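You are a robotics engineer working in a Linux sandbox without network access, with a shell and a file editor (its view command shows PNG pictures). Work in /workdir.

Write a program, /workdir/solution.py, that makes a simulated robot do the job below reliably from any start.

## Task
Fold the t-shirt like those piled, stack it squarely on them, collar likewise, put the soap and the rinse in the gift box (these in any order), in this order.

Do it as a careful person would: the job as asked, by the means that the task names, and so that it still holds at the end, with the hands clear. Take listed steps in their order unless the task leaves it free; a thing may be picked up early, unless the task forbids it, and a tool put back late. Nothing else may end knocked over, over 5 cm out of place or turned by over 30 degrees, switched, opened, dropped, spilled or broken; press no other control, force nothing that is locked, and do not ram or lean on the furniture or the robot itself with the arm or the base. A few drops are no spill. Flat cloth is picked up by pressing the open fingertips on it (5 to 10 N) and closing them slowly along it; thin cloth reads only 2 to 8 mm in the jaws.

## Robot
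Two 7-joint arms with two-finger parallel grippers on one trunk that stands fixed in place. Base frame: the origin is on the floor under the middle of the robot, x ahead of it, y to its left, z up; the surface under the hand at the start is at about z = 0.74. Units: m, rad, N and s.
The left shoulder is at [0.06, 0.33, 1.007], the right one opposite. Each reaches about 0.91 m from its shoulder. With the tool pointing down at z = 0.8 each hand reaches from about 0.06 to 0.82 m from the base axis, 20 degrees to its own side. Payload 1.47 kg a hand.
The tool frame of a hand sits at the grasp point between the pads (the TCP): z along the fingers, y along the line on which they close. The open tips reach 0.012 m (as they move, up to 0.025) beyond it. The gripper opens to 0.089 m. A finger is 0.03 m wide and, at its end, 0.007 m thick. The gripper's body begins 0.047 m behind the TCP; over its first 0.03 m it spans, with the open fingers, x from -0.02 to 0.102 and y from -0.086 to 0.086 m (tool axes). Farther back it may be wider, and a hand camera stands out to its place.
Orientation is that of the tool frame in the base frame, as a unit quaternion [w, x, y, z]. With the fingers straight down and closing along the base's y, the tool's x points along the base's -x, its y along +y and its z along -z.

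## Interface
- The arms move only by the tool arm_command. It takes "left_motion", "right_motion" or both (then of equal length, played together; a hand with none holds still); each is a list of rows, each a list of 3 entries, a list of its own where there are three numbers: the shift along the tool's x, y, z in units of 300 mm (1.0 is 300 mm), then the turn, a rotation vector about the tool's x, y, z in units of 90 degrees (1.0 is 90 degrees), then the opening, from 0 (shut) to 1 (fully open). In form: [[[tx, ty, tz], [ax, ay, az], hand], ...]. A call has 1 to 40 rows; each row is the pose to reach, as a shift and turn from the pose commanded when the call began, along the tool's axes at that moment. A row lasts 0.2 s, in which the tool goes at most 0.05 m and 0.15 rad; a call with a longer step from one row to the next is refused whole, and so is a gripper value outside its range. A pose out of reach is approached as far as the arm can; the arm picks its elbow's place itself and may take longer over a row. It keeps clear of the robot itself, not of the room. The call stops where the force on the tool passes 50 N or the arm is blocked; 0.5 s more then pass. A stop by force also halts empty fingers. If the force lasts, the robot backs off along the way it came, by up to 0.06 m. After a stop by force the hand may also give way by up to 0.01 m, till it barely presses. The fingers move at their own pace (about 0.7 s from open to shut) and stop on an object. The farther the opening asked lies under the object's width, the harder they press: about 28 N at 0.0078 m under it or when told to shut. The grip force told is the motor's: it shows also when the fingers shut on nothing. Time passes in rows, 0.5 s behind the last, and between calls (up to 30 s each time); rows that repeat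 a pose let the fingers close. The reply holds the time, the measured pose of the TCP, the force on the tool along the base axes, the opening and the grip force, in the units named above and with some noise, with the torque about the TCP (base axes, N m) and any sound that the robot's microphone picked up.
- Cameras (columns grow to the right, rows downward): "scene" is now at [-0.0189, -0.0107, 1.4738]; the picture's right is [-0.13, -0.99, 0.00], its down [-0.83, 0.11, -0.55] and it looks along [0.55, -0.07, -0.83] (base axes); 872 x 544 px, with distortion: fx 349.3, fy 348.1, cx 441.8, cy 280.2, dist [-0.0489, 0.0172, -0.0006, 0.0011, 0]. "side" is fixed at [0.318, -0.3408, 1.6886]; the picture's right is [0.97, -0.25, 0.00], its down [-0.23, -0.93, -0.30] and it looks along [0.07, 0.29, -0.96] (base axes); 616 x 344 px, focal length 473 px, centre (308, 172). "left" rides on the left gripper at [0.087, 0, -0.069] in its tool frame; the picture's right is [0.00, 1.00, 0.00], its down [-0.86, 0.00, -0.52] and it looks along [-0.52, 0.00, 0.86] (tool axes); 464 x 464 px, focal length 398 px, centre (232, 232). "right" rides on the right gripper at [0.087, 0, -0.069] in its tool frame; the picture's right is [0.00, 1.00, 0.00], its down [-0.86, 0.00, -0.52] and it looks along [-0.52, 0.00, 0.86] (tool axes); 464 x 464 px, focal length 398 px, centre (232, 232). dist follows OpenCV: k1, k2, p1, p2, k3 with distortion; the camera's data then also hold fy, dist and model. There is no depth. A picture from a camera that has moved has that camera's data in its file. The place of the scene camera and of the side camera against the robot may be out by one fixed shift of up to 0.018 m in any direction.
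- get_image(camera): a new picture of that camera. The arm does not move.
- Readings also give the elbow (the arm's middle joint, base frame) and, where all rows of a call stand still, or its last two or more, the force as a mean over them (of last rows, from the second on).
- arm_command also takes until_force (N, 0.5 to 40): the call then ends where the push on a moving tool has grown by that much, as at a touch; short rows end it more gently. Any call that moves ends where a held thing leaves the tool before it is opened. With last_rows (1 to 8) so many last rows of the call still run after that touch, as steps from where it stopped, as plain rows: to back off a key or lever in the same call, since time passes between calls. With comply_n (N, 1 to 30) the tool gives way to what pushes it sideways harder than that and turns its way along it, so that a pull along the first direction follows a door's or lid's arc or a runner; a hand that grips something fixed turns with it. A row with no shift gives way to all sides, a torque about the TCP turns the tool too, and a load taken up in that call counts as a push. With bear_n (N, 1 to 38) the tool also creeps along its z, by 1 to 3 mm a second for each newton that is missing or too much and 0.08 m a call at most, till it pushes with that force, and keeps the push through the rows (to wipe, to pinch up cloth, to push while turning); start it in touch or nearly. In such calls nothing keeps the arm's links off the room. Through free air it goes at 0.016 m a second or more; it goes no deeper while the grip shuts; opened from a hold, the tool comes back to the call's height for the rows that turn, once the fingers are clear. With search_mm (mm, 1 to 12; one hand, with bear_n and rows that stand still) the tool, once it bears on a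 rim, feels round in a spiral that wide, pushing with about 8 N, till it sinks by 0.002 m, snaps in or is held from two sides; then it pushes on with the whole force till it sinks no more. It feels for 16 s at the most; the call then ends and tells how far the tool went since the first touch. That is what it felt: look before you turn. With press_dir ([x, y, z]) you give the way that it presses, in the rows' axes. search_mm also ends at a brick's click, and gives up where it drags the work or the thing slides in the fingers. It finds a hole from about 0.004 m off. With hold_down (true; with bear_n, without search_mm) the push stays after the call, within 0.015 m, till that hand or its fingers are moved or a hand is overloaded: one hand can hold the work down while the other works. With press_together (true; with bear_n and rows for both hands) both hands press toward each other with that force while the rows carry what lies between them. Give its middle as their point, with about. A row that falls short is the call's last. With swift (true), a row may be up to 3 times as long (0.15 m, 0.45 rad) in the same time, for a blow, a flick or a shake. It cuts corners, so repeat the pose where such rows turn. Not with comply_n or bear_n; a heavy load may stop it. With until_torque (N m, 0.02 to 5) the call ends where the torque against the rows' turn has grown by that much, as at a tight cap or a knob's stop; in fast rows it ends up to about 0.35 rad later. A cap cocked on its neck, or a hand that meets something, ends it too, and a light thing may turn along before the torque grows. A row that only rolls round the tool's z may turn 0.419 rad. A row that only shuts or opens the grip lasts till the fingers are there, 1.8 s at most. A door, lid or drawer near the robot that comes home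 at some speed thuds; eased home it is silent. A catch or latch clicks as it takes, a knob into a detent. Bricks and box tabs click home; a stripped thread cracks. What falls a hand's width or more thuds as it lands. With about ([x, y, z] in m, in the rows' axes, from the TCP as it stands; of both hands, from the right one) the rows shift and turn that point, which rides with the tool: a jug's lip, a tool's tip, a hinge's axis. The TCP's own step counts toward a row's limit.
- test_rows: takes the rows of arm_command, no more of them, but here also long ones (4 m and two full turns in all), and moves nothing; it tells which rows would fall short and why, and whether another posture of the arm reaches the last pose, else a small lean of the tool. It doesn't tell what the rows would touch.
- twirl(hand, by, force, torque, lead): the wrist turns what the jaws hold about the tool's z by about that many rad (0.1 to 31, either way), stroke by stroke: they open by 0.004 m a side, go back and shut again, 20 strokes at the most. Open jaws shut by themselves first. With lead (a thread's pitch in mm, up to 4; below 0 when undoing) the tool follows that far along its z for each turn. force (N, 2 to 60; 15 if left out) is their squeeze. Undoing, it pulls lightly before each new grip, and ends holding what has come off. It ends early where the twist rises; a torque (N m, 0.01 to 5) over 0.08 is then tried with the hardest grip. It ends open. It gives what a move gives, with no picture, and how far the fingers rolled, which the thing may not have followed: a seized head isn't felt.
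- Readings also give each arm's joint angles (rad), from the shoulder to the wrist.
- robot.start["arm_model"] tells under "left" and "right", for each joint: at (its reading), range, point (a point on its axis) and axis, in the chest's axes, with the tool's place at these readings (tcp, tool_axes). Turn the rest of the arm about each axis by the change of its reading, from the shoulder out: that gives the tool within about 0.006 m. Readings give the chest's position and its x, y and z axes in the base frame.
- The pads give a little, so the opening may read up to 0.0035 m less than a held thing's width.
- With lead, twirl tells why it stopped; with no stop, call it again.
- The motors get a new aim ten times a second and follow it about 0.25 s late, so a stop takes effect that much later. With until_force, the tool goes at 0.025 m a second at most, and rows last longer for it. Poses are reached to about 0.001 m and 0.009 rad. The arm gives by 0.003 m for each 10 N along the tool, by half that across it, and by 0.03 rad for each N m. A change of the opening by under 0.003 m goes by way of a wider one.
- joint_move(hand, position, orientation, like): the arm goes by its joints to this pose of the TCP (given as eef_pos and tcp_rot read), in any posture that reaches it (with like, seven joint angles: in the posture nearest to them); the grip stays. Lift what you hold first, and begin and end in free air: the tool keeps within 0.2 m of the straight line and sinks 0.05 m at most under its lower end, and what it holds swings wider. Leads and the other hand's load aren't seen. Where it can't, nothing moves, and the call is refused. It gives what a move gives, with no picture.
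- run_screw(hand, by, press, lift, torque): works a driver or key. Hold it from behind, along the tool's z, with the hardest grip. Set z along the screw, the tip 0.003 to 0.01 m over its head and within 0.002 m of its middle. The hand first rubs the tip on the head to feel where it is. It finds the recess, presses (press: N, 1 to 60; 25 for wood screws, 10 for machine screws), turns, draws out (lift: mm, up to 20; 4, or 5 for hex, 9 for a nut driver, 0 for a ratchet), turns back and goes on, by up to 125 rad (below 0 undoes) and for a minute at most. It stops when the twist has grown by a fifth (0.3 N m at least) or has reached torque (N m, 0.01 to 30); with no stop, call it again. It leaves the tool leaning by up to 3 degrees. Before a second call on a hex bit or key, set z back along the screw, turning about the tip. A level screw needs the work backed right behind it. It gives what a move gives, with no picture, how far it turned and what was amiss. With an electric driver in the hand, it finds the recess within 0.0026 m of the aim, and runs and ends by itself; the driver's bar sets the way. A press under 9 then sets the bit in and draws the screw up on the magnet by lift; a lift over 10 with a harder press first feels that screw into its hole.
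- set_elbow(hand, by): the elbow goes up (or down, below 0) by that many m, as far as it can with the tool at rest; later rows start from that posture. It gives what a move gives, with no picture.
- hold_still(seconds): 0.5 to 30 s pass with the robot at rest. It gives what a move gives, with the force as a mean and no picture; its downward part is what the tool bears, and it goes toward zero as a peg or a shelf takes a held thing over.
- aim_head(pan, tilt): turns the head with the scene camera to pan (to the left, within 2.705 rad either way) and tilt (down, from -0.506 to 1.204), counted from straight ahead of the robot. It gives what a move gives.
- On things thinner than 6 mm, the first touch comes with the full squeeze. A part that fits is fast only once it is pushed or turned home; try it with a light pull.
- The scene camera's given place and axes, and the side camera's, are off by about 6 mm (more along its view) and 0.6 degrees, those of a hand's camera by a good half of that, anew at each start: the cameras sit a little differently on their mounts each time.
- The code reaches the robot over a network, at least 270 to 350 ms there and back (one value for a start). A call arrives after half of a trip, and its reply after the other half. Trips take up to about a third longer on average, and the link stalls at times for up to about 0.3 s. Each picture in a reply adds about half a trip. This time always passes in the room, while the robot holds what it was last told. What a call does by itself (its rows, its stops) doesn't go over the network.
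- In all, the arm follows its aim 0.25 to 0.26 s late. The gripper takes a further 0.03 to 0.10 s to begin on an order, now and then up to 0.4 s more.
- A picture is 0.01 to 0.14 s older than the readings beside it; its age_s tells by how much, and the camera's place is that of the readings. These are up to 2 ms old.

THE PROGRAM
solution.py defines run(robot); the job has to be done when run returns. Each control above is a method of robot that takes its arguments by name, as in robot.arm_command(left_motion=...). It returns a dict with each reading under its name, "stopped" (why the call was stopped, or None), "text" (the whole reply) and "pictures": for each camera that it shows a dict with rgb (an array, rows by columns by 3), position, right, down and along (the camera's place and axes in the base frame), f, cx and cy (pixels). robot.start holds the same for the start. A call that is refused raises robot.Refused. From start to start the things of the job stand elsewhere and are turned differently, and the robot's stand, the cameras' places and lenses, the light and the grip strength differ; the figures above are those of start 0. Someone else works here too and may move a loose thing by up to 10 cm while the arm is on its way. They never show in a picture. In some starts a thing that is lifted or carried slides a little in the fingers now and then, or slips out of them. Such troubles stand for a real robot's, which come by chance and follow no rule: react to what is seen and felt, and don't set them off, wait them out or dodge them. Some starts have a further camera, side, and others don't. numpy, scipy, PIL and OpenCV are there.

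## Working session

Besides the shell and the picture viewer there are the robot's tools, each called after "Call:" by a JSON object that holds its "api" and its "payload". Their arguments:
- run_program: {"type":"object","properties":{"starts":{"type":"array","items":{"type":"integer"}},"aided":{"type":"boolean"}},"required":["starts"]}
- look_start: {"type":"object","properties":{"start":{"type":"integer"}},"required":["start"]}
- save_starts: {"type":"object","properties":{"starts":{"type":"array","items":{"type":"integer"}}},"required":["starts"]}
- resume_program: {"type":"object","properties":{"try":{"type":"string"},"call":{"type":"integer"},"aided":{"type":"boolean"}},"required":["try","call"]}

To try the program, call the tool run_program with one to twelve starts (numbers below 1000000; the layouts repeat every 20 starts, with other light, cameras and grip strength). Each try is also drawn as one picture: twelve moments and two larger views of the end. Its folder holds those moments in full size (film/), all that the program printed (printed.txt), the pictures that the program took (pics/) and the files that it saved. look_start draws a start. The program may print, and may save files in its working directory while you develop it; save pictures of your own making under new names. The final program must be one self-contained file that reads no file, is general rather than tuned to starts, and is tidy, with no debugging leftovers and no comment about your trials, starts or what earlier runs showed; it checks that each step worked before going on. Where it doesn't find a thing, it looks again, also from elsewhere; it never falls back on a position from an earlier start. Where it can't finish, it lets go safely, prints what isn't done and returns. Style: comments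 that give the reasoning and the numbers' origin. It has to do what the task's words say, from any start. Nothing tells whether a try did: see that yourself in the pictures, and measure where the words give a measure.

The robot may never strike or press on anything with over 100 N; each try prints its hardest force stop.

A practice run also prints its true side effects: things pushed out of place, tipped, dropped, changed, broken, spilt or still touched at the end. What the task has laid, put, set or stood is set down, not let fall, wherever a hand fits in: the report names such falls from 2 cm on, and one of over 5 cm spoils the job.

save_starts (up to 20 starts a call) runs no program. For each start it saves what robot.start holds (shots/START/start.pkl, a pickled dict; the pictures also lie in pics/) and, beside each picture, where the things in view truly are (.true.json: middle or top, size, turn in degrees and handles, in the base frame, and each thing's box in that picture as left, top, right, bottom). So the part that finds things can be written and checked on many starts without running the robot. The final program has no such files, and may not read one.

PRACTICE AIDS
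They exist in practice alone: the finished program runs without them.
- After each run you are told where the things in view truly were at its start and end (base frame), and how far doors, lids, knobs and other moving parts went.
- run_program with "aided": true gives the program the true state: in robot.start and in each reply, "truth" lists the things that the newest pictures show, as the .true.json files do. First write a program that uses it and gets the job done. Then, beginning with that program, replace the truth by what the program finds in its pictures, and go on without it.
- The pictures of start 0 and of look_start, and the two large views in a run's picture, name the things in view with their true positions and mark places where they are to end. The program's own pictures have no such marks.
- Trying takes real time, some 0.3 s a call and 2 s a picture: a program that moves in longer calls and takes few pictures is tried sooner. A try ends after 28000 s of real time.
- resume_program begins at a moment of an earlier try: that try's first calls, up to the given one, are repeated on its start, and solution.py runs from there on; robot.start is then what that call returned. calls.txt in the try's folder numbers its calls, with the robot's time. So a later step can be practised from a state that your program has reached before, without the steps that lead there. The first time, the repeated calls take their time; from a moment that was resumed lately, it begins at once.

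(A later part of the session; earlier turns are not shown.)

View /workdir/v/a.png

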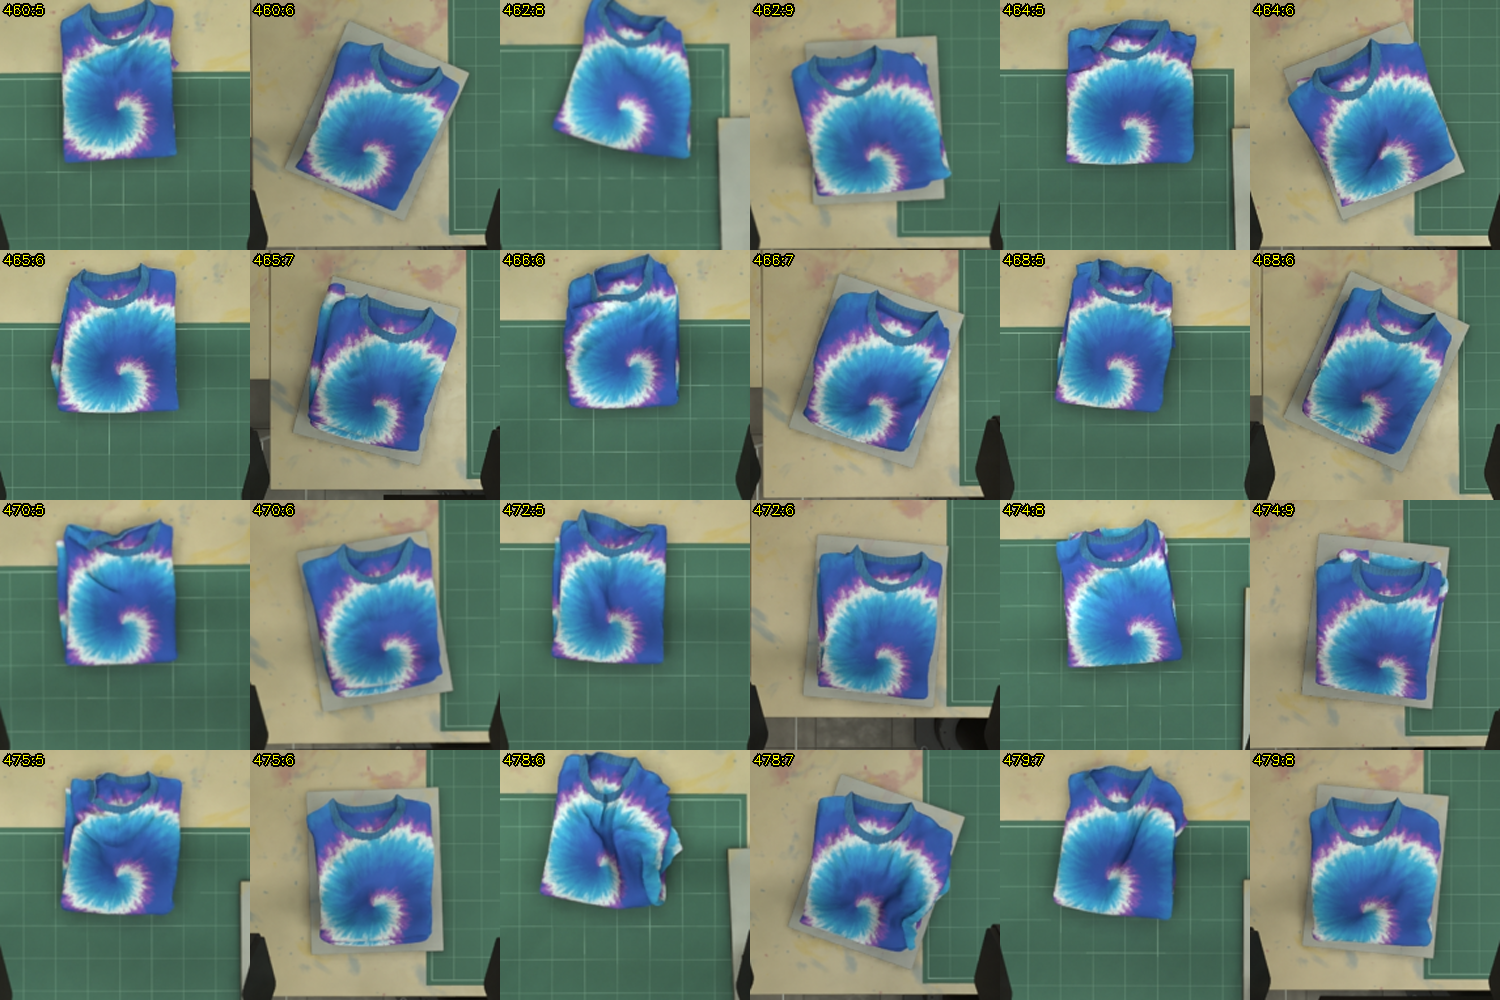

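```bash
cd /workdir && ls && wc -l src/*.py && cat mk.sh
```

```text
__pycache__
at.py
core.py
data.py
devcore.py
dv.py
ed.py
fake.py
flat.npy
folds.py
lays.py
lg.sh
lib.py
log.txt
mk.sh
old
packs.py
pics
runs
sh2.py
sheet.py
shots
solution.py
src
start0
sum.sh
sv.py
t1.py
t10.py
t11.py
t12.py
t2.py
t3.py
t4.py
t5.py
t6.py
t7.py
t8.py
t9.py
v
vis.py
x.txt
   73 src/a_base.py
  241 src/b_arms.py
  242 src/c_vision.py
   96 src/d_things.py
   40 src/dev.py
  168 src/e_bench.py
    8 src/exp.py
  213 src/f_gifts.py
  489 src/g_shirt.py
   38 src/h_run.py
 1608 total
cd /workdir; python - <<E
import glob
open("core.py","w").write("\n\n".join(open(f).read() for f in sorted(glob.glob("src/[a-h]_*.py"))))
E
cat core.py src/dev.py > devcore.py; cat devcore.py src/exp.py > solution.py; python -m py_compile solution.py
```

```bash
cd /workdir && cat src/a_base.py src/b_arms.py
```

```text
import itertools
import math

import cv2
import numpy as np
from scipy.optimize import minimize
from scipy.spatial.distance import cdist
from scipy.spatial.transform import Rotation

TABLE = 0.74
HANDS = ('left', 'right')
SHOULDER = {'left': np.array([0.06, 0.33, 1.007]), 'right': np.array([0.06, -0.33, 1.007])}
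FULL_GAP = 0.089
TIP = 0.0245


def log(*a): pass
def report(*a): pass


class Trouble(Exception):
    """A step did not work and the job cannot go on as planned."""


def norm(v):
    return np.linalg.norm(v, axis=-1)


def unit(v):
    v = np.asarray(v, float)
    return v / np.maximum(norm(v), 1e-9)[..., None]


def wrap(angle, period=2 * math.pi):
    return (angle + period / 2) % period - period / 2


def heading(v):
    return math.atan2(v[1], v[0])


def along(angle):
    return np.array([math.cos(angle), math.sin(angle)])


def left_of(v):
    return np.array([-v[1], v[0]])


def xyz(xy, z):
    return np.array([xy[0], xy[1], z])


class Block:
    """An upright box on the table: middle, heading of its length, size and the height of its top."""

    def __init__(self, centre, angle, size, top):
        self.centre, self.angle, self.size, self.top = np.array(centre[:2], float), angle, np.array(size, float), top
        self.axes = np.array([along(angle), left_of(along(angle))])

    def distance(self, xy):
        """Distance from the outline seen from above, below 0 inside."""
        q = np.abs((np.asarray(xy)[..., :2] - self.centre) @ self.axes.T) - self.size / 2
        return norm(np.maximum(q, 0)) + np.minimum(q.max(-1), 0)

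    def clearance(self, points):
        d, h = self.distance(points), points[..., 2] - self.top
        return np.hypot(np.maximum(d, 0), np.maximum(h, 0)) + np.minimum(np.maximum(d, h), 0)

    def corners(self, margin=0.0):
        return self.centre + (np.array([[1, 1], [1, -1], [-1, -1], [-1, 1]]) * (self.size / 2 + margin)) @ self.axes

    def __repr__(self): return f'Block({np.round(self.centre,4).tolist()},{math.degrees(self.angle):.1f},{np.round(self.size,3).tolist()},{self.top:.3f})'
# ---------------------------------------------------------------- arms

def attitude(yaw, lean):
    """Tool axes for fingers that point down, are turned by yaw and then swung toward lean (rad)."""
    lean = np.asarray(lean, float)
    swing = np.stack([lean[..., 1], -lean[..., 0], 0 * lean[..., 0]], -1)
    return Rotation.from_rotvec(swing).as_matrix() @ Rotation.from_rotvec([0, 0, yaw]).as_matrix() @ np.diag([-1., 1., -1.])


def easy_yaw(hand, point):
    """The yaw in the middle of the wrist's range: the camera faces away from the shoulder."""
    return heading(point[:2] - SHOULDER[hand][:2]) + math.pi


def tip_reach(gap):
    """How far the fingertips stand beyond the TCP; they swing on links of 0.055 m."""
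    return math.sqrt(0.055 ** 2 - (gap / 2 - 0.0087) ** 2) - 0.030


UPPER_ARM, FOREARM, WRIST_OFFSET, WRIST_TO_TCP = 0.298, 0.351, 0.076, 0.247
MIN_STRETCH, MAX_STRETCH, FULL_STRETCH = 0.24, 0.625, 0.64
YAW_RANGE = 2.7
HOVER, LOW_HOVER = 0.115, 0.05
NEAREST, IMPOSSIBLE = 0.008, 1000
RADII = np.array([.016, .016, .022, .022, .052, .05, .028, .02, .058, .058, .05, .05, .055, .06, .065, .06])


def arm_shape(hand, tip, yaw, leans, gap):
    """Balls (radii RADII) that cover the arm for each lean, and the distance from shoulder to wrist."""
    axes = attitude(yaw, leans)
    w = gap / 2
    tool = np.array([(0, w, .008), (0, -w, .008), (0, w + .025, -.055), (0, -w - .025, -.055), (0, 0, -.1),
                     (0, 0, -.17), (.087, 0, -.075), (.06, 0, -.11), (0, 0, -WRIST_TO_TCP)]) - [0, 0, TIP]
    tool = tip + np.einsum('nij,bj->nbi', axes, tool)
    z, out = axes[:, :, 2], tool[:, -1] - SHOULDER[hand]
    wrist = out - WRIST_OFFSET * unit(out - z * (out * z).sum(1, keepdims=True))
    stretch, line = norm(wrist), unit(wrist)
    a = np.clip((UPPER_ARM ** 2 - FOREARM ** 2 + stretch ** 2) / (2 * stretch), -UPPER_ARM, UPPER_ARM)
    elbow = line * a[:, None] + unit([0, 0, 1] - line * line[:, 2:]) * np.sqrt(UPPER_ARM ** 2 - a ** 2)[:, None]
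    links = [wrist + s * (elbow - wrist) for s in np.linspace(0, 1, 6)] + [0.6 * elbow]
    return np.concatenate([tool, SHOULDER[hand] + np.stack(links, 1)], 1), stretch


def twist(hand, tip, yaw):
    off = abs(yaw - easy_yaw(hand, tip))
    return 0.05 * off + 30 * max(off - YAW_RANGE, 0)


def passage(states):
    """For both hands' states over time: how near the arms come, and the worst overreach of arm or wrist."""
    balls, overreach = [], 0
    for hand in HANDS:
        shapes = [arm_shape(hand, s[:3], s[3], s[None, 4:6], s[6]) for s in states[hand]]
        balls.append(np.concatenate([shape for shape, _ in shapes]))
        overreach = max([overreach] + [stretch[0] - FULL_STRETCH for _, stretch in shapes]
                        + [0.1 * (abs(s[3] - easy_yaw(hand, s)) - YAW_RANGE) for s in states[hand]])
    return (norm(balls[0][:, :, None] - balls[1][:, None]) - RADII[:, None] - RADII).min(), overreach


class Stop:
    """Where a pair of fingertips is to be, and the heading of their closing line."""

    def __init__(self, point, closing, pinch=False, gap=0.005, tilt=0.0):
        self.point, self.closing, self.pinch, self.gap, self.tilt = np.array(point, float), closing, pinch, gap, tilt

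    def leans(self, hand):
        if self.pinch:
            # Both fingertips must touch, so the hand may only swing about the closing line; tilt lifts the finger ahead.
            return np.outer(np.linspace(-0.36, 0.36, 13), left_of(along(self.closing))) + self.tilt * along(self.closing)
        ring = np.array([along(easy_yaw(hand, self.point) + a) for a in np.arange(12) * math.pi / 6])
        return np.vstack([[0, 0]] + [r * ring for r in (0.15, 0.3, 0.45, 0.6, 0.8, 1.0, 1.25)])


def strain(hand, tip, yaw, leans, gap, blocks):
    """The arm's balls for each lean, and a cost for being overstretched, cramped or too near to things."""
    balls, stretch = arm_shape(hand, tip, yaw, leans, gap)
    room = (balls[:, 2:, 2] - TABLE - RADII[2:]).min(1)
    for block in blocks:
        room = np.minimum(room, (block.clearance(balls[:, 2:]) - RADII[2:]).min(1))
    return balls, (400 * np.maximum(stretch - MAX_STRETCH, 0) + 50 * np.maximum(MIN_STRETCH - stretch, 0)
                   + 200 * np.maximum(0.012 - room, 0) + IMPOSSIBLE * ((stretch > FULL_STRETCH) | (room < -0.01)))


def posture_costs(hand, stop, yaw, blocks):
    """The best leans for a Stop, the arm's balls there (for a pinch also a little above), and the costs."""
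    leans = stop.leans(hand)
    balls, cost = strain(hand, stop.point, yaw, leans, stop.gap, blocks)
    cost += (8 if stop.pinch else 1) * norm(leans) ** 2
    keep = np.argsort(cost)[:40]
    above = [arm_shape(hand, stop.point + [0, 0, LOW_HOVER], yaw, leans[keep], stop.gap)[0]] if stop.pinch else []
    return leans[keep], [balls[keep]] + above, cost[keep]


def plan(tracks, blocks, hands=None):
    """Chooses hand, wrist turn and leans for one or two tracks of Stops that are passed together.

    Returns (cost, ways, hands); a way maps each hand to its goal for Arms.move."""
    plans = [(math.inf, None, None)]
    for order in [hands] if hands else itertools.permutations(HANDS, len(tracks)):
        options = []
        for hand, track in zip(order, tracks):
            options.append([])
            for k in range(-3, 6):
                yaws = [s.closing - math.pi / 2 + k * math.pi for s in track]
                cost = max(twist(hand, s.point, y) for s, y in zip(track, yaws))
                if cost < 3:
                    options[-1].append((cost, yaws, [posture_costs(hand, s, y, blocks) for s, y in zip(track, yaws)]))
        for choice in itertools.product(*options):
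            total, ways = sum(c[0] for c in choice), []
            for i in range(len(tracks[0])):
                leans, balls, costs = zip(*[c[2][i] for c in choice])
                cost = costs[0]
                if len(tracks) == 2:
                    apart = np.min([(cdist(a.reshape(-1, 3), b.reshape(-1, 3)).reshape(a.shape[:2] + b.shape[:2])
                                     - RADII[:, None, None] - RADII).min((1, 3)) for a, b in zip(*balls)], 0)
                    cost = cost[:, None] + costs[1] + 200 * np.maximum(0.025 - apart, 0) + IMPOSSIBLE * (apart < NEAREST)
                at = np.unravel_index(np.argmin(cost), cost.shape)
                total += cost[at]
                ways.append({h: dict(p=t[i].point, yaw=c[1][i], lean=l[j])
                             for h, t, c, l, j in zip(order, tracks, choice, leans, at)})
            if len(tracks) == 2 and total < IMPOSSIBLE:
                # The arms must also stay apart between the Stops.
                stops = {h: np.array([[*way[h]['p'], way[h]['yaw'], *way[h]['lean'], 0.005] for way in ways]) for h in HANDS}
                between = {h: np.concatenate(np.linspace(s[:-1], s[1:], 5)[1:-1]) for h, s in stops.items()}
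                total += IMPOSSIBLE * (passage(between)[0] < NEAREST)
            plans.append((total, ways, tuple(order)))
    return cheapest(plans)


def cheapest(options):
    return min(options, key=lambda option: option[0])


class Arms:
    """Moves the hands. A hand's state is [tip x, y, z, yaw, lean x, lean y, gap], as last commanded."""

    def __init__(self, robot):
        self.robot, self.reply, self.state = robot, robot.start, {}
        for hand in HANDS:
            roll = self.reply[hand + '_joint angles'][6] * (1 if hand == 'left' else -1)
            yaw = easy_yaw(hand, np.array(self.reply[hand + '_eef_pos'])) + roll
            self.state[hand] = np.array([0, 0, 0, yaw, 0, 0, min(self.gap(hand), FULL_GAP)])
            self.adopt(hand)

    def gap(self, hand):
        return self.reply[hand + '_finger_gap']

    def force(self, hand):
        return np.array(self.reply[hand + '_contact_force'])

    def tip(self, hand):
        return self.state[hand][:3].copy()

    def adopt(self, hand):
        """Takes the measured pose as the commanded one, after a call that chose its own end."""
        w, x, y, z = self.reply[hand + '_tcp_rot']
        axes = Rotation.from_quat([x, y, z, w]).as_matrix()
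        lean = unit(axes[:2, 2]) * math.acos(np.clip(-axes[2, 2], -1, 1))
        turn = axes.T @ attitude(0, lean)
        state = self.state[hand]
        state[3] += wrap(math.atan2(turn[1, 0], turn[0, 0]) - state[3])
        state[:3], state[4:6] = self.reply[hand + '_eef_pos'] + TIP * axes[:, 2], lean

    @staticmethod
    def tcp(state):
        axes = attitude(state[3], state[4:6])
        return state[:3] - TIP * axes[:, 2], axes

    def rows(self, ways, step, swift):
        """The states that both hands pass, row by row.

        A way maps hands to any of p, z, by, yaw, lean and gap; it may also set its own step or rows."""
        longest, turn = (0.14, 0.36) if swift else (0.048, 0.14)
        rows = {h: [self.state[h]] for h in HANDS}
        for way in ways:
            goals, count = {}, way.get('rows', 1)
            for hand in HANDS:
                start, wish = rows[hand][-1], way.get(hand, {})
                goal = goals[hand] = start.copy()
                for key, at in (('p', slice(0, 3)), ('z', 2), ('yaw', 3), ('lean', slice(4, 6)), ('gap', 6)):
                    goal[at] = wish.get(key, goal[at])
                goal[:3] += wish.get('by', 0)
                change = goal - start
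                shift, swing = norm(change[:3]), norm(change[4:6])
                count = max(count, math.ceil(shift / way.get('step', step)), math.ceil((shift + TIP * swing) / longest),
                            math.ceil((abs(change[3]) + swing) / turn))
            for hand in HANDS:
                rows[hand] += list(np.linspace(rows[hand][-1], goals[hand], count + 1)[1:])
        return rows

    def hazard(self, ways):
        """By how much the arms would come too near each other on these ways, or overreach."""
        apart, overreach = passage({hand: rows[1:] for hand, rows in self.rows(ways, 0.045, False).items()})
        return max(0.02 - apart, 0) + overreach

    def move(self, *ways, step=0.045, tag='', **options):
        """Plays the ways in turn and tells whether they ran to their end."""
        hands, rows = [h for h in HANDS if any(h in way for way in ways)], self.rows(ways, step, options.get('swift'))
        if options.keys() <= {'swift'} and passage(rows)[0] < 0:
            # Where the arms might touch, they creep and stop at a light push.
            rows, options = self.rows(ways, step, False), dict(until_force=8)
        for first in range(1, len(rows[hands[0]]), 40):
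            motions = {}
            for hand in hands:
                origin, axes = self.tcp(self.state[hand])
                motions[hand + '_motion'] = []
                for row in rows[hand][first:first + 40]:
                    place, turned = self.tcp(row)
                    motions[hand + '_motion'].append([
                        (axes.T @ (place - origin) / 0.3).tolist(),
                        (Rotation.from_matrix(axes.T @ turned).as_rotvec() / (math.pi / 2)).tolist(),
                        float(np.clip(row[6] / FULL_GAP, 0, 1))])
                    self.state[hand] = row
            self.reply = self.robot.arm_command(**motions, **options)
            short = any(norm(self.tcp(self.state[h])[0] - self.reply[h + '_eef_pos']) > 0.012 for h in hands)
            if self.reply['stopped'] or short or 'bear_n' in options:
                for hand in hands:
                    self.adopt(hand)
            log(self, tag, short, rows)
            if self.reply['stopped'] or (short and 'bear_n' not in options):
                return False
        return True

    def unwind(self, hand, posture):
        """Brings the joints near the posture, with the tool ending where it is."""
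        place, axes = self.tcp(self.state[hand])
        orientation = np.roll(Rotation.from_matrix(axes).as_quat(), 1)
        try:
            self.reply = self.robot.joint_move(hand=hand, position=place.tolist(), orientation=orientation.tolist(), like=posture)
        except self.robot.Refused:
            return
        self.adopt(hand)


def each(hands, **wish):
    return {hand: dict(wish) for hand in hands}


def amended(way, z=None, **wish):
    """The way with other wishes, and at another height if one is given."""
    return {hand: {**goal, 'p': goal['p'] if z is None else xyz(goal['p'], z), **wish} for hand, goal in way.items()}
```

```bash
cd /workdir && cat src/c_vision.py src/d_things.py
```

```text
# ---------------------------------------------------------------- pictures

MAT_RGB = np.array([72., 110., 90.])


def project(cam, points):
    d = np.asarray(points, float) - cam['position']
    depth = np.maximum(d @ cam['along'], 1e-3)
    x, y = d @ cam['right'] / depth, d @ cam['down'] / depth
    if 'dist' in cam:
        k1, k2, p1, p2, k3 = cam['dist']
        r2 = x * x + y * y
        s = 1 + r2 * (k1 + r2 * (k2 + r2 * k3))
        x, y = x * s + 2 * p1 * x * y + p2 * (r2 + 2 * x * x), y * s + p1 * (r2 + 2 * y * y) + 2 * p2 * x * y
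    return np.stack([cam['cx'] + cam['f'] * x, cam['cy'] + cam.get('fy', cam['f']) * y], -1)


def slide(cam, points, z):
    """Moves points along their lines of sight to the height z."""
    d = np.asarray(points, float) - cam['position']
    return cam['position'] + d * (z - cam['position'][2]) / d[..., 2:]


def disk(r):
    return cv2.getStructuringElement(cv2.MORPH_ELLIPSE, (2 * int(r) + 1,) * 2)


def grown(mask, r):
    return cv2.dilate(mask.astype(np.uint8), disk(r)) > 0


def opened(mask, r):
    return cv2.morphologyEx(mask.astype(np.uint8), cv2.MORPH_OPEN, disk(r)) > 0


def closed(mask, r):
    return cv2.morphologyEx(mask.astype(np.uint8), cv2.MORPH_CLOSE, disk(r)) > 0


def outlines(mask):
    return cv2.findContours(mask.astype(np.uint8), cv2.RETR_EXTERNAL, cv2.CHAIN_APPROX_NONE)[0]


def filled(mask):
    return cv2.drawContours(np.zeros(mask.shape, np.uint8), outlines(mask), -1, 1, -1) > 0


def blobs(mask):
    """The connected parts of a mask, largest first."""
    _, labels, stats, _ = cv2.connectedComponentsWithStats(mask.astype(np.uint8))
    return [labels == i for i in 1 + np.argsort(-stats[1:, cv2.CC_STAT_AREA])[:12]]


def greenish(rgb):
    r, g, b = np.moveaxis(rgb.astype(np.float32), -1, 0)
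    return (g > 1.18 * r) & (g < 1.9 * r) & (b < 1.1 * g) & (g > 30)


def white_balance(rgb):
    """Gains that give the cutting mat its nominal colour, or None if too little of it shows."""
    mat = opened(greenish(rgb), 2)
    return MAT_RGB / np.median(rgb[mat], axis=0) if mat.sum() > 6000 else None


def features(cloth, red, green):
    cloth = cloth.astype(np.float32)
    return np.dstack([cloth, cloth * (red - 0.45) * 1.3, cloth * (green - 0.68) * 2.6]).astype(np.float32)


class View:
    """A picture redrawn as a map of a level plane, with x up and y to the left."""

    def __init__(self, cam, centre, half=0.36, z=TABLE + 0.004, res=0.002):
        self.cam, self.centre, self.z, self.res, self.n = cam, np.array(centre[:2], float), z, res, round(half / res)
        k = np.arange(-self.n, self.n + 1)
        self.grid = self.centre - res * np.stack(np.meshgrid(k, k, indexing='ij'), -1)
        uv = project(cam, np.dstack([self.grid, np.full(self.grid.shape[:2], z)])).astype(np.float32) - 0.5
        smooth = cv2.GaussianBlur(cam['rgb'], (0, 0), 0.6).astype(np.float32)
        raw = cv2.remap(smooth, uv[..., 0], uv[..., 1], cv2.INTER_LINEAR)
        self.rgb = raw * cam['gain'].astype(np.float32)
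        self.seen, self.glare = self.rgb.max(2) > 42, raw[..., 0] > 225
        blue = self.rgb[..., 2] + 1
        self.red, self.green = self.rgb[..., 0] / blue, self.rgb[..., 1] / blue

    def px(self, xy):
        return (self.n + (self.centre - np.asarray(xy)[..., :2]) / self.res)[..., ::-1]

    def xy(self, px):
        return self.centre - (np.asarray(px)[..., ::-1] - self.n) * self.res

    def sample(self, image, xy):
        px = self.px(xy).astype(np.float32)
        return cv2.remap(image.astype(np.float32), px[..., 0], px[..., 1], cv2.INTER_LINEAR)

    def covered_by(self, block, margin=0.0):
        corners = [xyz(c, z) for c in block.corners(margin) for z in (TABLE, block.top)]
        hull = cv2.convexHull(np.round(self.px(slide(self.cam, corners, self.z))).astype(np.int32))
        return cv2.fillConvexPoly(np.zeros(self.seen.shape, np.uint8), hull, 1) > 0

    def dyed(self):
        """Tie-dyed cloth: blue or purple, and the white that lies close to these."""
        dye = opened(self.seen & ~self.glare & (self.green < 0.95) & (self.red < 1.15) & (self.red + self.green < 1.8), 1)
        white = ((self.red > 0.3) & (self.red < 1.12) & (self.green < 1.1)
                 & (self.rgb[..., 2] > 150 + 35 * (self.red > 1.0)))
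        return filled(closed(dye | (white & grown(dye, 0.016 / self.res)), 1))

    def set_cloth(self, mask):
        self.cloth = mask
        self.outline = self.xy(max(outlines(mask), key=len)[:, 0].astype(float))
        look = features(mask, np.clip(self.red, 0.25, 1.0), np.clip(self.green, 0.48, 1.02))
        self.look = cv2.GaussianBlur(look, (0, 0), 0.003 / self.res)


# ---------------------------------------------------------------- the shirt

HALF_WIDTH, HEM_V, COLLAR_V = 0.162, -0.274, 0.170
SIDE = [(0, 0.158), (0.035, 0.160), (0.05, COLLAR_V), (0.06, 0.160), (0.16, 0.122), (0.25, 0.068),
        (0.208, -0.012), (HALF_WIDTH, 0.0), (HALF_WIDTH, HEM_V)]
OUTLINE = np.array(SIDE + [(-u, v) for u, v in SIDE[::-1]])
PITCH = 0.109
DYE = np.array([[.39, .53], [.34, .53], [.33, .54], [.32, .55], [.31, .58], [.31, .63], [.30, .67], [.30, .70],
                [.31, .75], [.32, .80], [.41, .86], [.69, .95], [.91, 1.01], [.94, .89], [.81, .63], [.58, .53]])
BACK, FRONT = 1, -1


class Pose:
    """How a shirt lies: the eye of its spiral, the heading of its collar and the face that is up."""

    def __init__(self, origin, angle, face, misfit=0.0):
        self.origin, self.angle, self.face, self.misfit = np.array(origin, float), angle, face, misfit
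        self.ev = along(angle)
        self.eu = -face * left_of(self.ev)

    def at(self, uv):
        return self.origin + np.asarray(uv, float) @ np.array([self.eu, self.ev])

    def uv(self, xy):
        return (np.asarray(xy)[..., :2] - self.origin) @ np.array([self.eu, self.ev]).T

    def __repr__(s): return f'Pose({np.round(s.origin,4).tolist()},{math.degrees(s.angle):.1f},{s.face},misfit {s.misfit:.3f})'


class Patch:
    """A part of the shirt as it looks when flat, and how much each spot of it counts in a match."""
    RES = 0.004

    def __init__(self, anchor, reach, weight, outline=OUTLINE):
        self.anchor, self.n = np.array(anchor, float), int(reach / self.RES)
        k = np.arange(-self.n, self.n + 1) * self.RES
        u, v = np.meshgrid(anchor[0] + k, anchor[1] - k)
        fine = np.zeros((4 * len(k),) * 2, np.uint8)
        corners = ((outline - self.anchor) * [1, -1] / self.RES + self.n) * 4 + 1.5
        cv2.fillPoly(fine, [np.round(corners).astype(np.int32)], 255)
        inside = cv2.resize(fine, u.shape, interpolation=cv2.INTER_AREA) / 255
        phase = (np.hypot(u, v) / PITCH - np.arctan2(v, u) / (2 * math.pi)) * len(DYE)
        colours = [np.interp(phase, np.arange(len(DYE)), c, period=len(DYE)) for c in DYE.T]
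        self.look = cv2.GaussianBlur(features(inside, *colours), (0, 0), 0.7)
        self.uv = np.dstack([u, v])
        weights = weight(u, v) * grown(inside > 0.5, 5) * (norm(self.uv - self.anchor) < reach)
        self.weights = (weights / weights.sum()).astype(np.float32)

    def placed(self, anchor_xy, angle, face):
        return Pose(Pose(anchor_xy, angle, face).at(-self.anchor), angle, face)

    def misfit(self, view, pose):
        return float((((view.sample(view.look, pose.at(self.uv)) - self.look) ** 2).sum(2) * self.weights).sum())

    def refine(self, view, pose):
        def moved(x):
            return self.placed(pose.at(self.anchor) + 0.01 * x[:2], pose.angle + 0.1 * x[2], pose.face)
        fit = minimize(lambda x: self.misfit(view, moved(x)), np.zeros(3), method='Nelder-Mead',
                       options=dict(initial_simplex=np.vstack([np.zeros(3), 0.5 * np.eye(3)]), xatol=0.03, fatol=1e-4))
        found = moved(fit.x)
        found.misfit = fit.fun
        return found

    def find(self, view, faces=(BACK, FRONT), toward=None):
        """The pose that fits best, out of all places, faces and turns (or those within 30 degrees of toward)."""
        thin, n = round(self.RES / view.res), self.n
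        small = cv2.copyMakeBorder(view.look[::thin, ::thin], n, n, n, n, cv2.BORDER_CONSTANT)
        image = np.dstack([small, (small ** 2).sum(2)])
        # Correlating with this gives the weighted squared difference, up to a constant.
        template = np.dstack([-2 * self.look * self.weights[..., None], self.weights])
        found = []
        for face in faces:
            trials = []
            for degrees in range(0, 360, 10) if toward is None else math.degrees(toward) + np.arange(-30, 31, 10):
                turned = cv2.warpAffine(template[:, ::face], cv2.getRotationMatrix2D((n, n), degrees, 1), template.shape[:2])
                low, _, at, _ = cv2.minMaxLoc(cv2.matchTemplate(image, turned, cv2.TM_CCORR))
                trials.append((low, at, degrees))
            _, at, degrees = min(trials)
            found.append(self.refine(view, self.placed(view.xy(np.array(at) * thin), math.radians(degrees), face)))
        return min(found, key=lambda pose: pose.misfit)


BODY = Patch((0, -0.02), 0.26, lambda u, v: 1.0 * ((np.abs(u) < HALF_WIDTH - 0.01) | (v < -0.03)) * (v > -0.175))
SKIRT = Patch((0, -0.21), 0.21, lambda u, v: np.clip((-0.10 - v) / 0.08, 0, 1))
LEFT_HALF = Patch((0.05, -0.07), 0.28, lambda u, v: 1.0 * (v > -0.175) * np.where(v < -0.04, u > -0.015, (u > 0.075) & (u < 0.15)))


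def sharp_tips(view):
    """Corners that stick out of the cloth: (point, way inward, share of cloth in a small disk round it)."""
    px = view.px(view.outline).round().astype(int)
    disks = [disk(r / view.res) for r in (0.010, 0.024)]
    share = np.mean([cv2.filter2D(view.cloth.astype(np.float32), -1, d / d.sum())[px[:, 1], px[:, 0]] for d in disks], 0)
    cloth, tips = view.grid[view.cloth], []
    for i in np.argsort(share):
        point = view.outline[i]
        if share[i] > 0.46 and len(tips) >= 4:
            break
        if all(norm(point - tip[0]) > 0.03 for tip in tips):
            tips.append((point, unit(cloth[norm(cloth - point) < 0.025].mean(0) - point), float(share[i])))
    return tips


def hem_corners(view, pose):
    """For the hem's ends at -u and +u: (corner, way along the hem, way up the body)."""
    uv, corners = pose.uv(view.outline), []
    for side in (-1, 1):
        i = np.argmax(np.where(uv[:, 1] < -0.12, side * uv[:, 0] - 1.3 * uv[:, 1], -9))
        rel = uv - uv[i]
        hem = (norm(rel) < 0.07) & (norm(rel) > 0.012) & (-side * rel[:, 0] > np.abs(rel[:, 1]))
        inward = -side * pose.eu
        if hem.any():
            inward = unit(inward + unit(view.outline[hem].mean(0) - view.outline[i]))
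        corners.append((view.outline[i], inward, left_of(inward) * np.sign(left_of(inward) @ pose.ev)))
    return corners


def extent(view, pose, axis, at, width=0.01):
    """Lowest and highest u (axis 0) or v (axis 1) of the cloth in a band at the other coordinate."""
    uv = pose.uv(view.grid[view.cloth])
    off = np.abs(uv[:, 1 - axis] - at)
    band = uv[off < off.min() + width, axis]
    return np.array([band.min(), band.max()])


# The shirts on the pile show the front's spiral; their fold runs 0.052 m below its eye.
FOLDED, CREASE_V, MIDDLE_V = np.array([0.222, 0.189]), -0.052, 0.057
STOCK = Patch((0, MIDDLE_V), 0.17, lambda u, v: 1.0 * (v < 0.125),
              np.array([(0.092, CREASE_V), (0.092, 0.15), (-0.092, 0.15), (-0.092, CREASE_V)]))
STOCK_SKEW = 0.035
# ---------------------------------------------------------------- the other things

SOAP, RIM = np.array([0.062, 0.040, 0.024]), TABLE + 0.044
BOTTLE_WIDTH, BOTTLE_LENGTH, BOTTLE_BODY = 0.036, 0.073, 0.058


def rectangle(points, top):
    """The smallest Block round the points, its length first."""
    centre, size, degrees = cv2.minAreaRect(np.asarray(points, np.float32))
    return Block(centre, math.radians(degrees + 90 * (size[1] > size[0])), sorted(size, reverse=True), top)


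def soap_face(cam, centre, half, size, height):
    """The cream rectangle of this size that fits best: (score, Block).

    In shade the soap is no brighter than the table, but all four edges step down, and its top bears print."""
    view = View(cam, centre, half, TABLE + 0.006 + height, 0.001 if half < 0.2 else 0.002)
    light = np.log(view.rgb[..., 1] + 10)
    strokes = cv2.morphologyEx(light, cv2.MORPH_BLACKHAT, disk(0.004 / view.res))
    pale = (view.green > 0.8) & (view.red > 0.8) & (view.red < 1.65) & (view.rgb[..., 1] > 55)
    cream = (np.abs(view.green - 1.17) < 0.075) & (np.abs(view.red - 1.15) < 0.14)
    flaws = np.float32(0.6 * ~cream + 3 * ~pale)
    k = -view.res * np.arange(-round(0.044 / view.res), round(0.044 / view.res) + 1)
    grid = np.stack(np.meshgrid(k, k, indexing='ij'), -1)
    ends, found = np.array(size) / 2, []
    for angle in np.arange(0, math.pi, 60 * view.res):
        local = grid @ np.array([along(angle), left_of(along(angle))]).T

        def zone(middle, reach):
            weights = np.clip((reach - np.abs(local - middle)) / view.res + 0.5, 0, 1).prod(-1)
            return (weights / weights.sum()).astype(np.float32)
        inner, outer = (np.array([zone(normal * (ends + off), np.where(normal, 0.0015, ends - 0.004))
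                                  for normal in np.array([[1, 0], [-1, 0], [0, 1], [0, -1]])]) for off in (-0.0025, 0.002))
        steps = np.tanh(np.array([cv2.filter2D(light, -1, kernel) for kernel in inner - outer]) / 0.4)
        ink = cv2.filter2D(strokes, -1, zone(0, [0.018, 0.012]) - 2 * inner.mean(0)) * (size[1] > 0.03)
        # The edge of the picture or of a finger is no edge of the soap.
        unseen = cv2.filter2D(np.float32(~view.seen), -1, outer.mean(0))
        score = (steps.min(0) + steps.mean(0) + 12 * np.minimum(ink, 0.05)
                 - cv2.filter2D(flaws, -1, zone(0, ends - 0.002)) - 12 * np.maximum(unseen - 0.02, 0))
        found.append((score.max(), score.argmax(), angle))
    score, at, angle = max(found)
    return score, Block(view.grid.reshape(-1, 2)[at], angle, size, view.z)


def find_soap(cam, centre, half):
    """The bar lies flat as a rule, but after a slip it may stand on its side or its end."""
    score, soap = 1.15, None
    for up in (2, 1, 0):
        if score < 1.8:
            score, soap = max((score, soap), soap_face(cam, centre, half, np.delete(SOAP, up), SOAP[up]), key=lambda match: match[0])
    return soap


def find_rinse(cam, centre, half):
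    """The bottle is purple with no blue beside it. From above it is round standing and long lying."""
    view = View(cam, centre, half, TABLE + 0.03, 0.001 if half < 0.2 else 0.002)
    mm = 0.001 / view.res
    blue = opened(view.seen & (view.red < 0.6) & (view.green < 0.95) & (view.green > view.red), 2 * mm)
    purple = opened((view.green < 0.8) & (view.red - view.green > 0.1) & (view.red < 1.15) & (view.rgb[..., 2] > 30), 1)
    purple &= ~grown(closed(blue, 14 * mm), 10 * mm)
    for part in sorted((part & purple for part in blobs(grown(purple, 15 * mm))), key=np.count_nonzero, reverse=True):
        body = rectangle(view.grid[part], TABLE + BOTTLE_WIDTH + 0.009)
        if (part.sum() * view.res ** 2 > 2.5e-4 and 0.015 < body.size[1] < 0.044 and body.size[0] < 0.07
                and blue[body.distance(view.grid) < 0.03].mean() < 0.22):
            if body.size[0] < (BOTTLE_WIDTH + BOTTLE_BODY) / 2:
                return Block(body.centre, 0, (BOTTLE_WIDTH,) * 2, TABLE + BOTTLE_LENGTH + 0.009)
            # The cap adds to the purple body at one end or the other.
            return Block(body.centre, body.angle, (2 * BOTTLE_LENGTH - BOTTLE_BODY, BOTTLE_WIDTH), body.top)
    return None


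def cardboard(view):
    """Red over green is 1.25 on the gift box and 1.03 on the table."""
    return (view.red > 1.15 * view.green) & (view.red > 1.5) & (view.rgb[..., 0] > 35)


def find_box(cam, centre, half):
    view = View(cam, centre, half, RIM)
    for part in blobs(opened(filled(closed(opened(cardboard(view), 1), 2)), 6)):
        box = rectangle(view.grid[part], RIM)
        if box.size[1] > 0.09 and box.size[0] < 0.2 and part.sum() * view.res ** 2 > 0.7 * box.size.prod():
            return box
    return None


def find_rag(view):
    """Crumpled white cloth: colourless like the boards, but shaded all over by its folds."""
    rough = cv2.morphologyEx(np.log(view.rgb[..., 1] + 10), cv2.MORPH_GRADIENT, disk(1)) > 0.07
    grey = (np.abs(view.red - 1.04) < 0.14) & (np.abs(view.green - 1.06) < 0.1) & (view.rgb[..., 1] > 70)
    share = cv2.GaussianBlur((grey & rough).astype(np.float32), (0, 0), 0.012 / view.res)
    parts = blobs(opened(closed(share > 0.28, 6), 10))
    return rectangle(view.grid[grown(parts[0], 3)], TABLE + 0.06) if parts else None


def bare_table(view):
    return (view.red > 1.1) & (view.red < 1.55) & (view.green > 1.12) & (view.rgb[..., 1] > 90)
```

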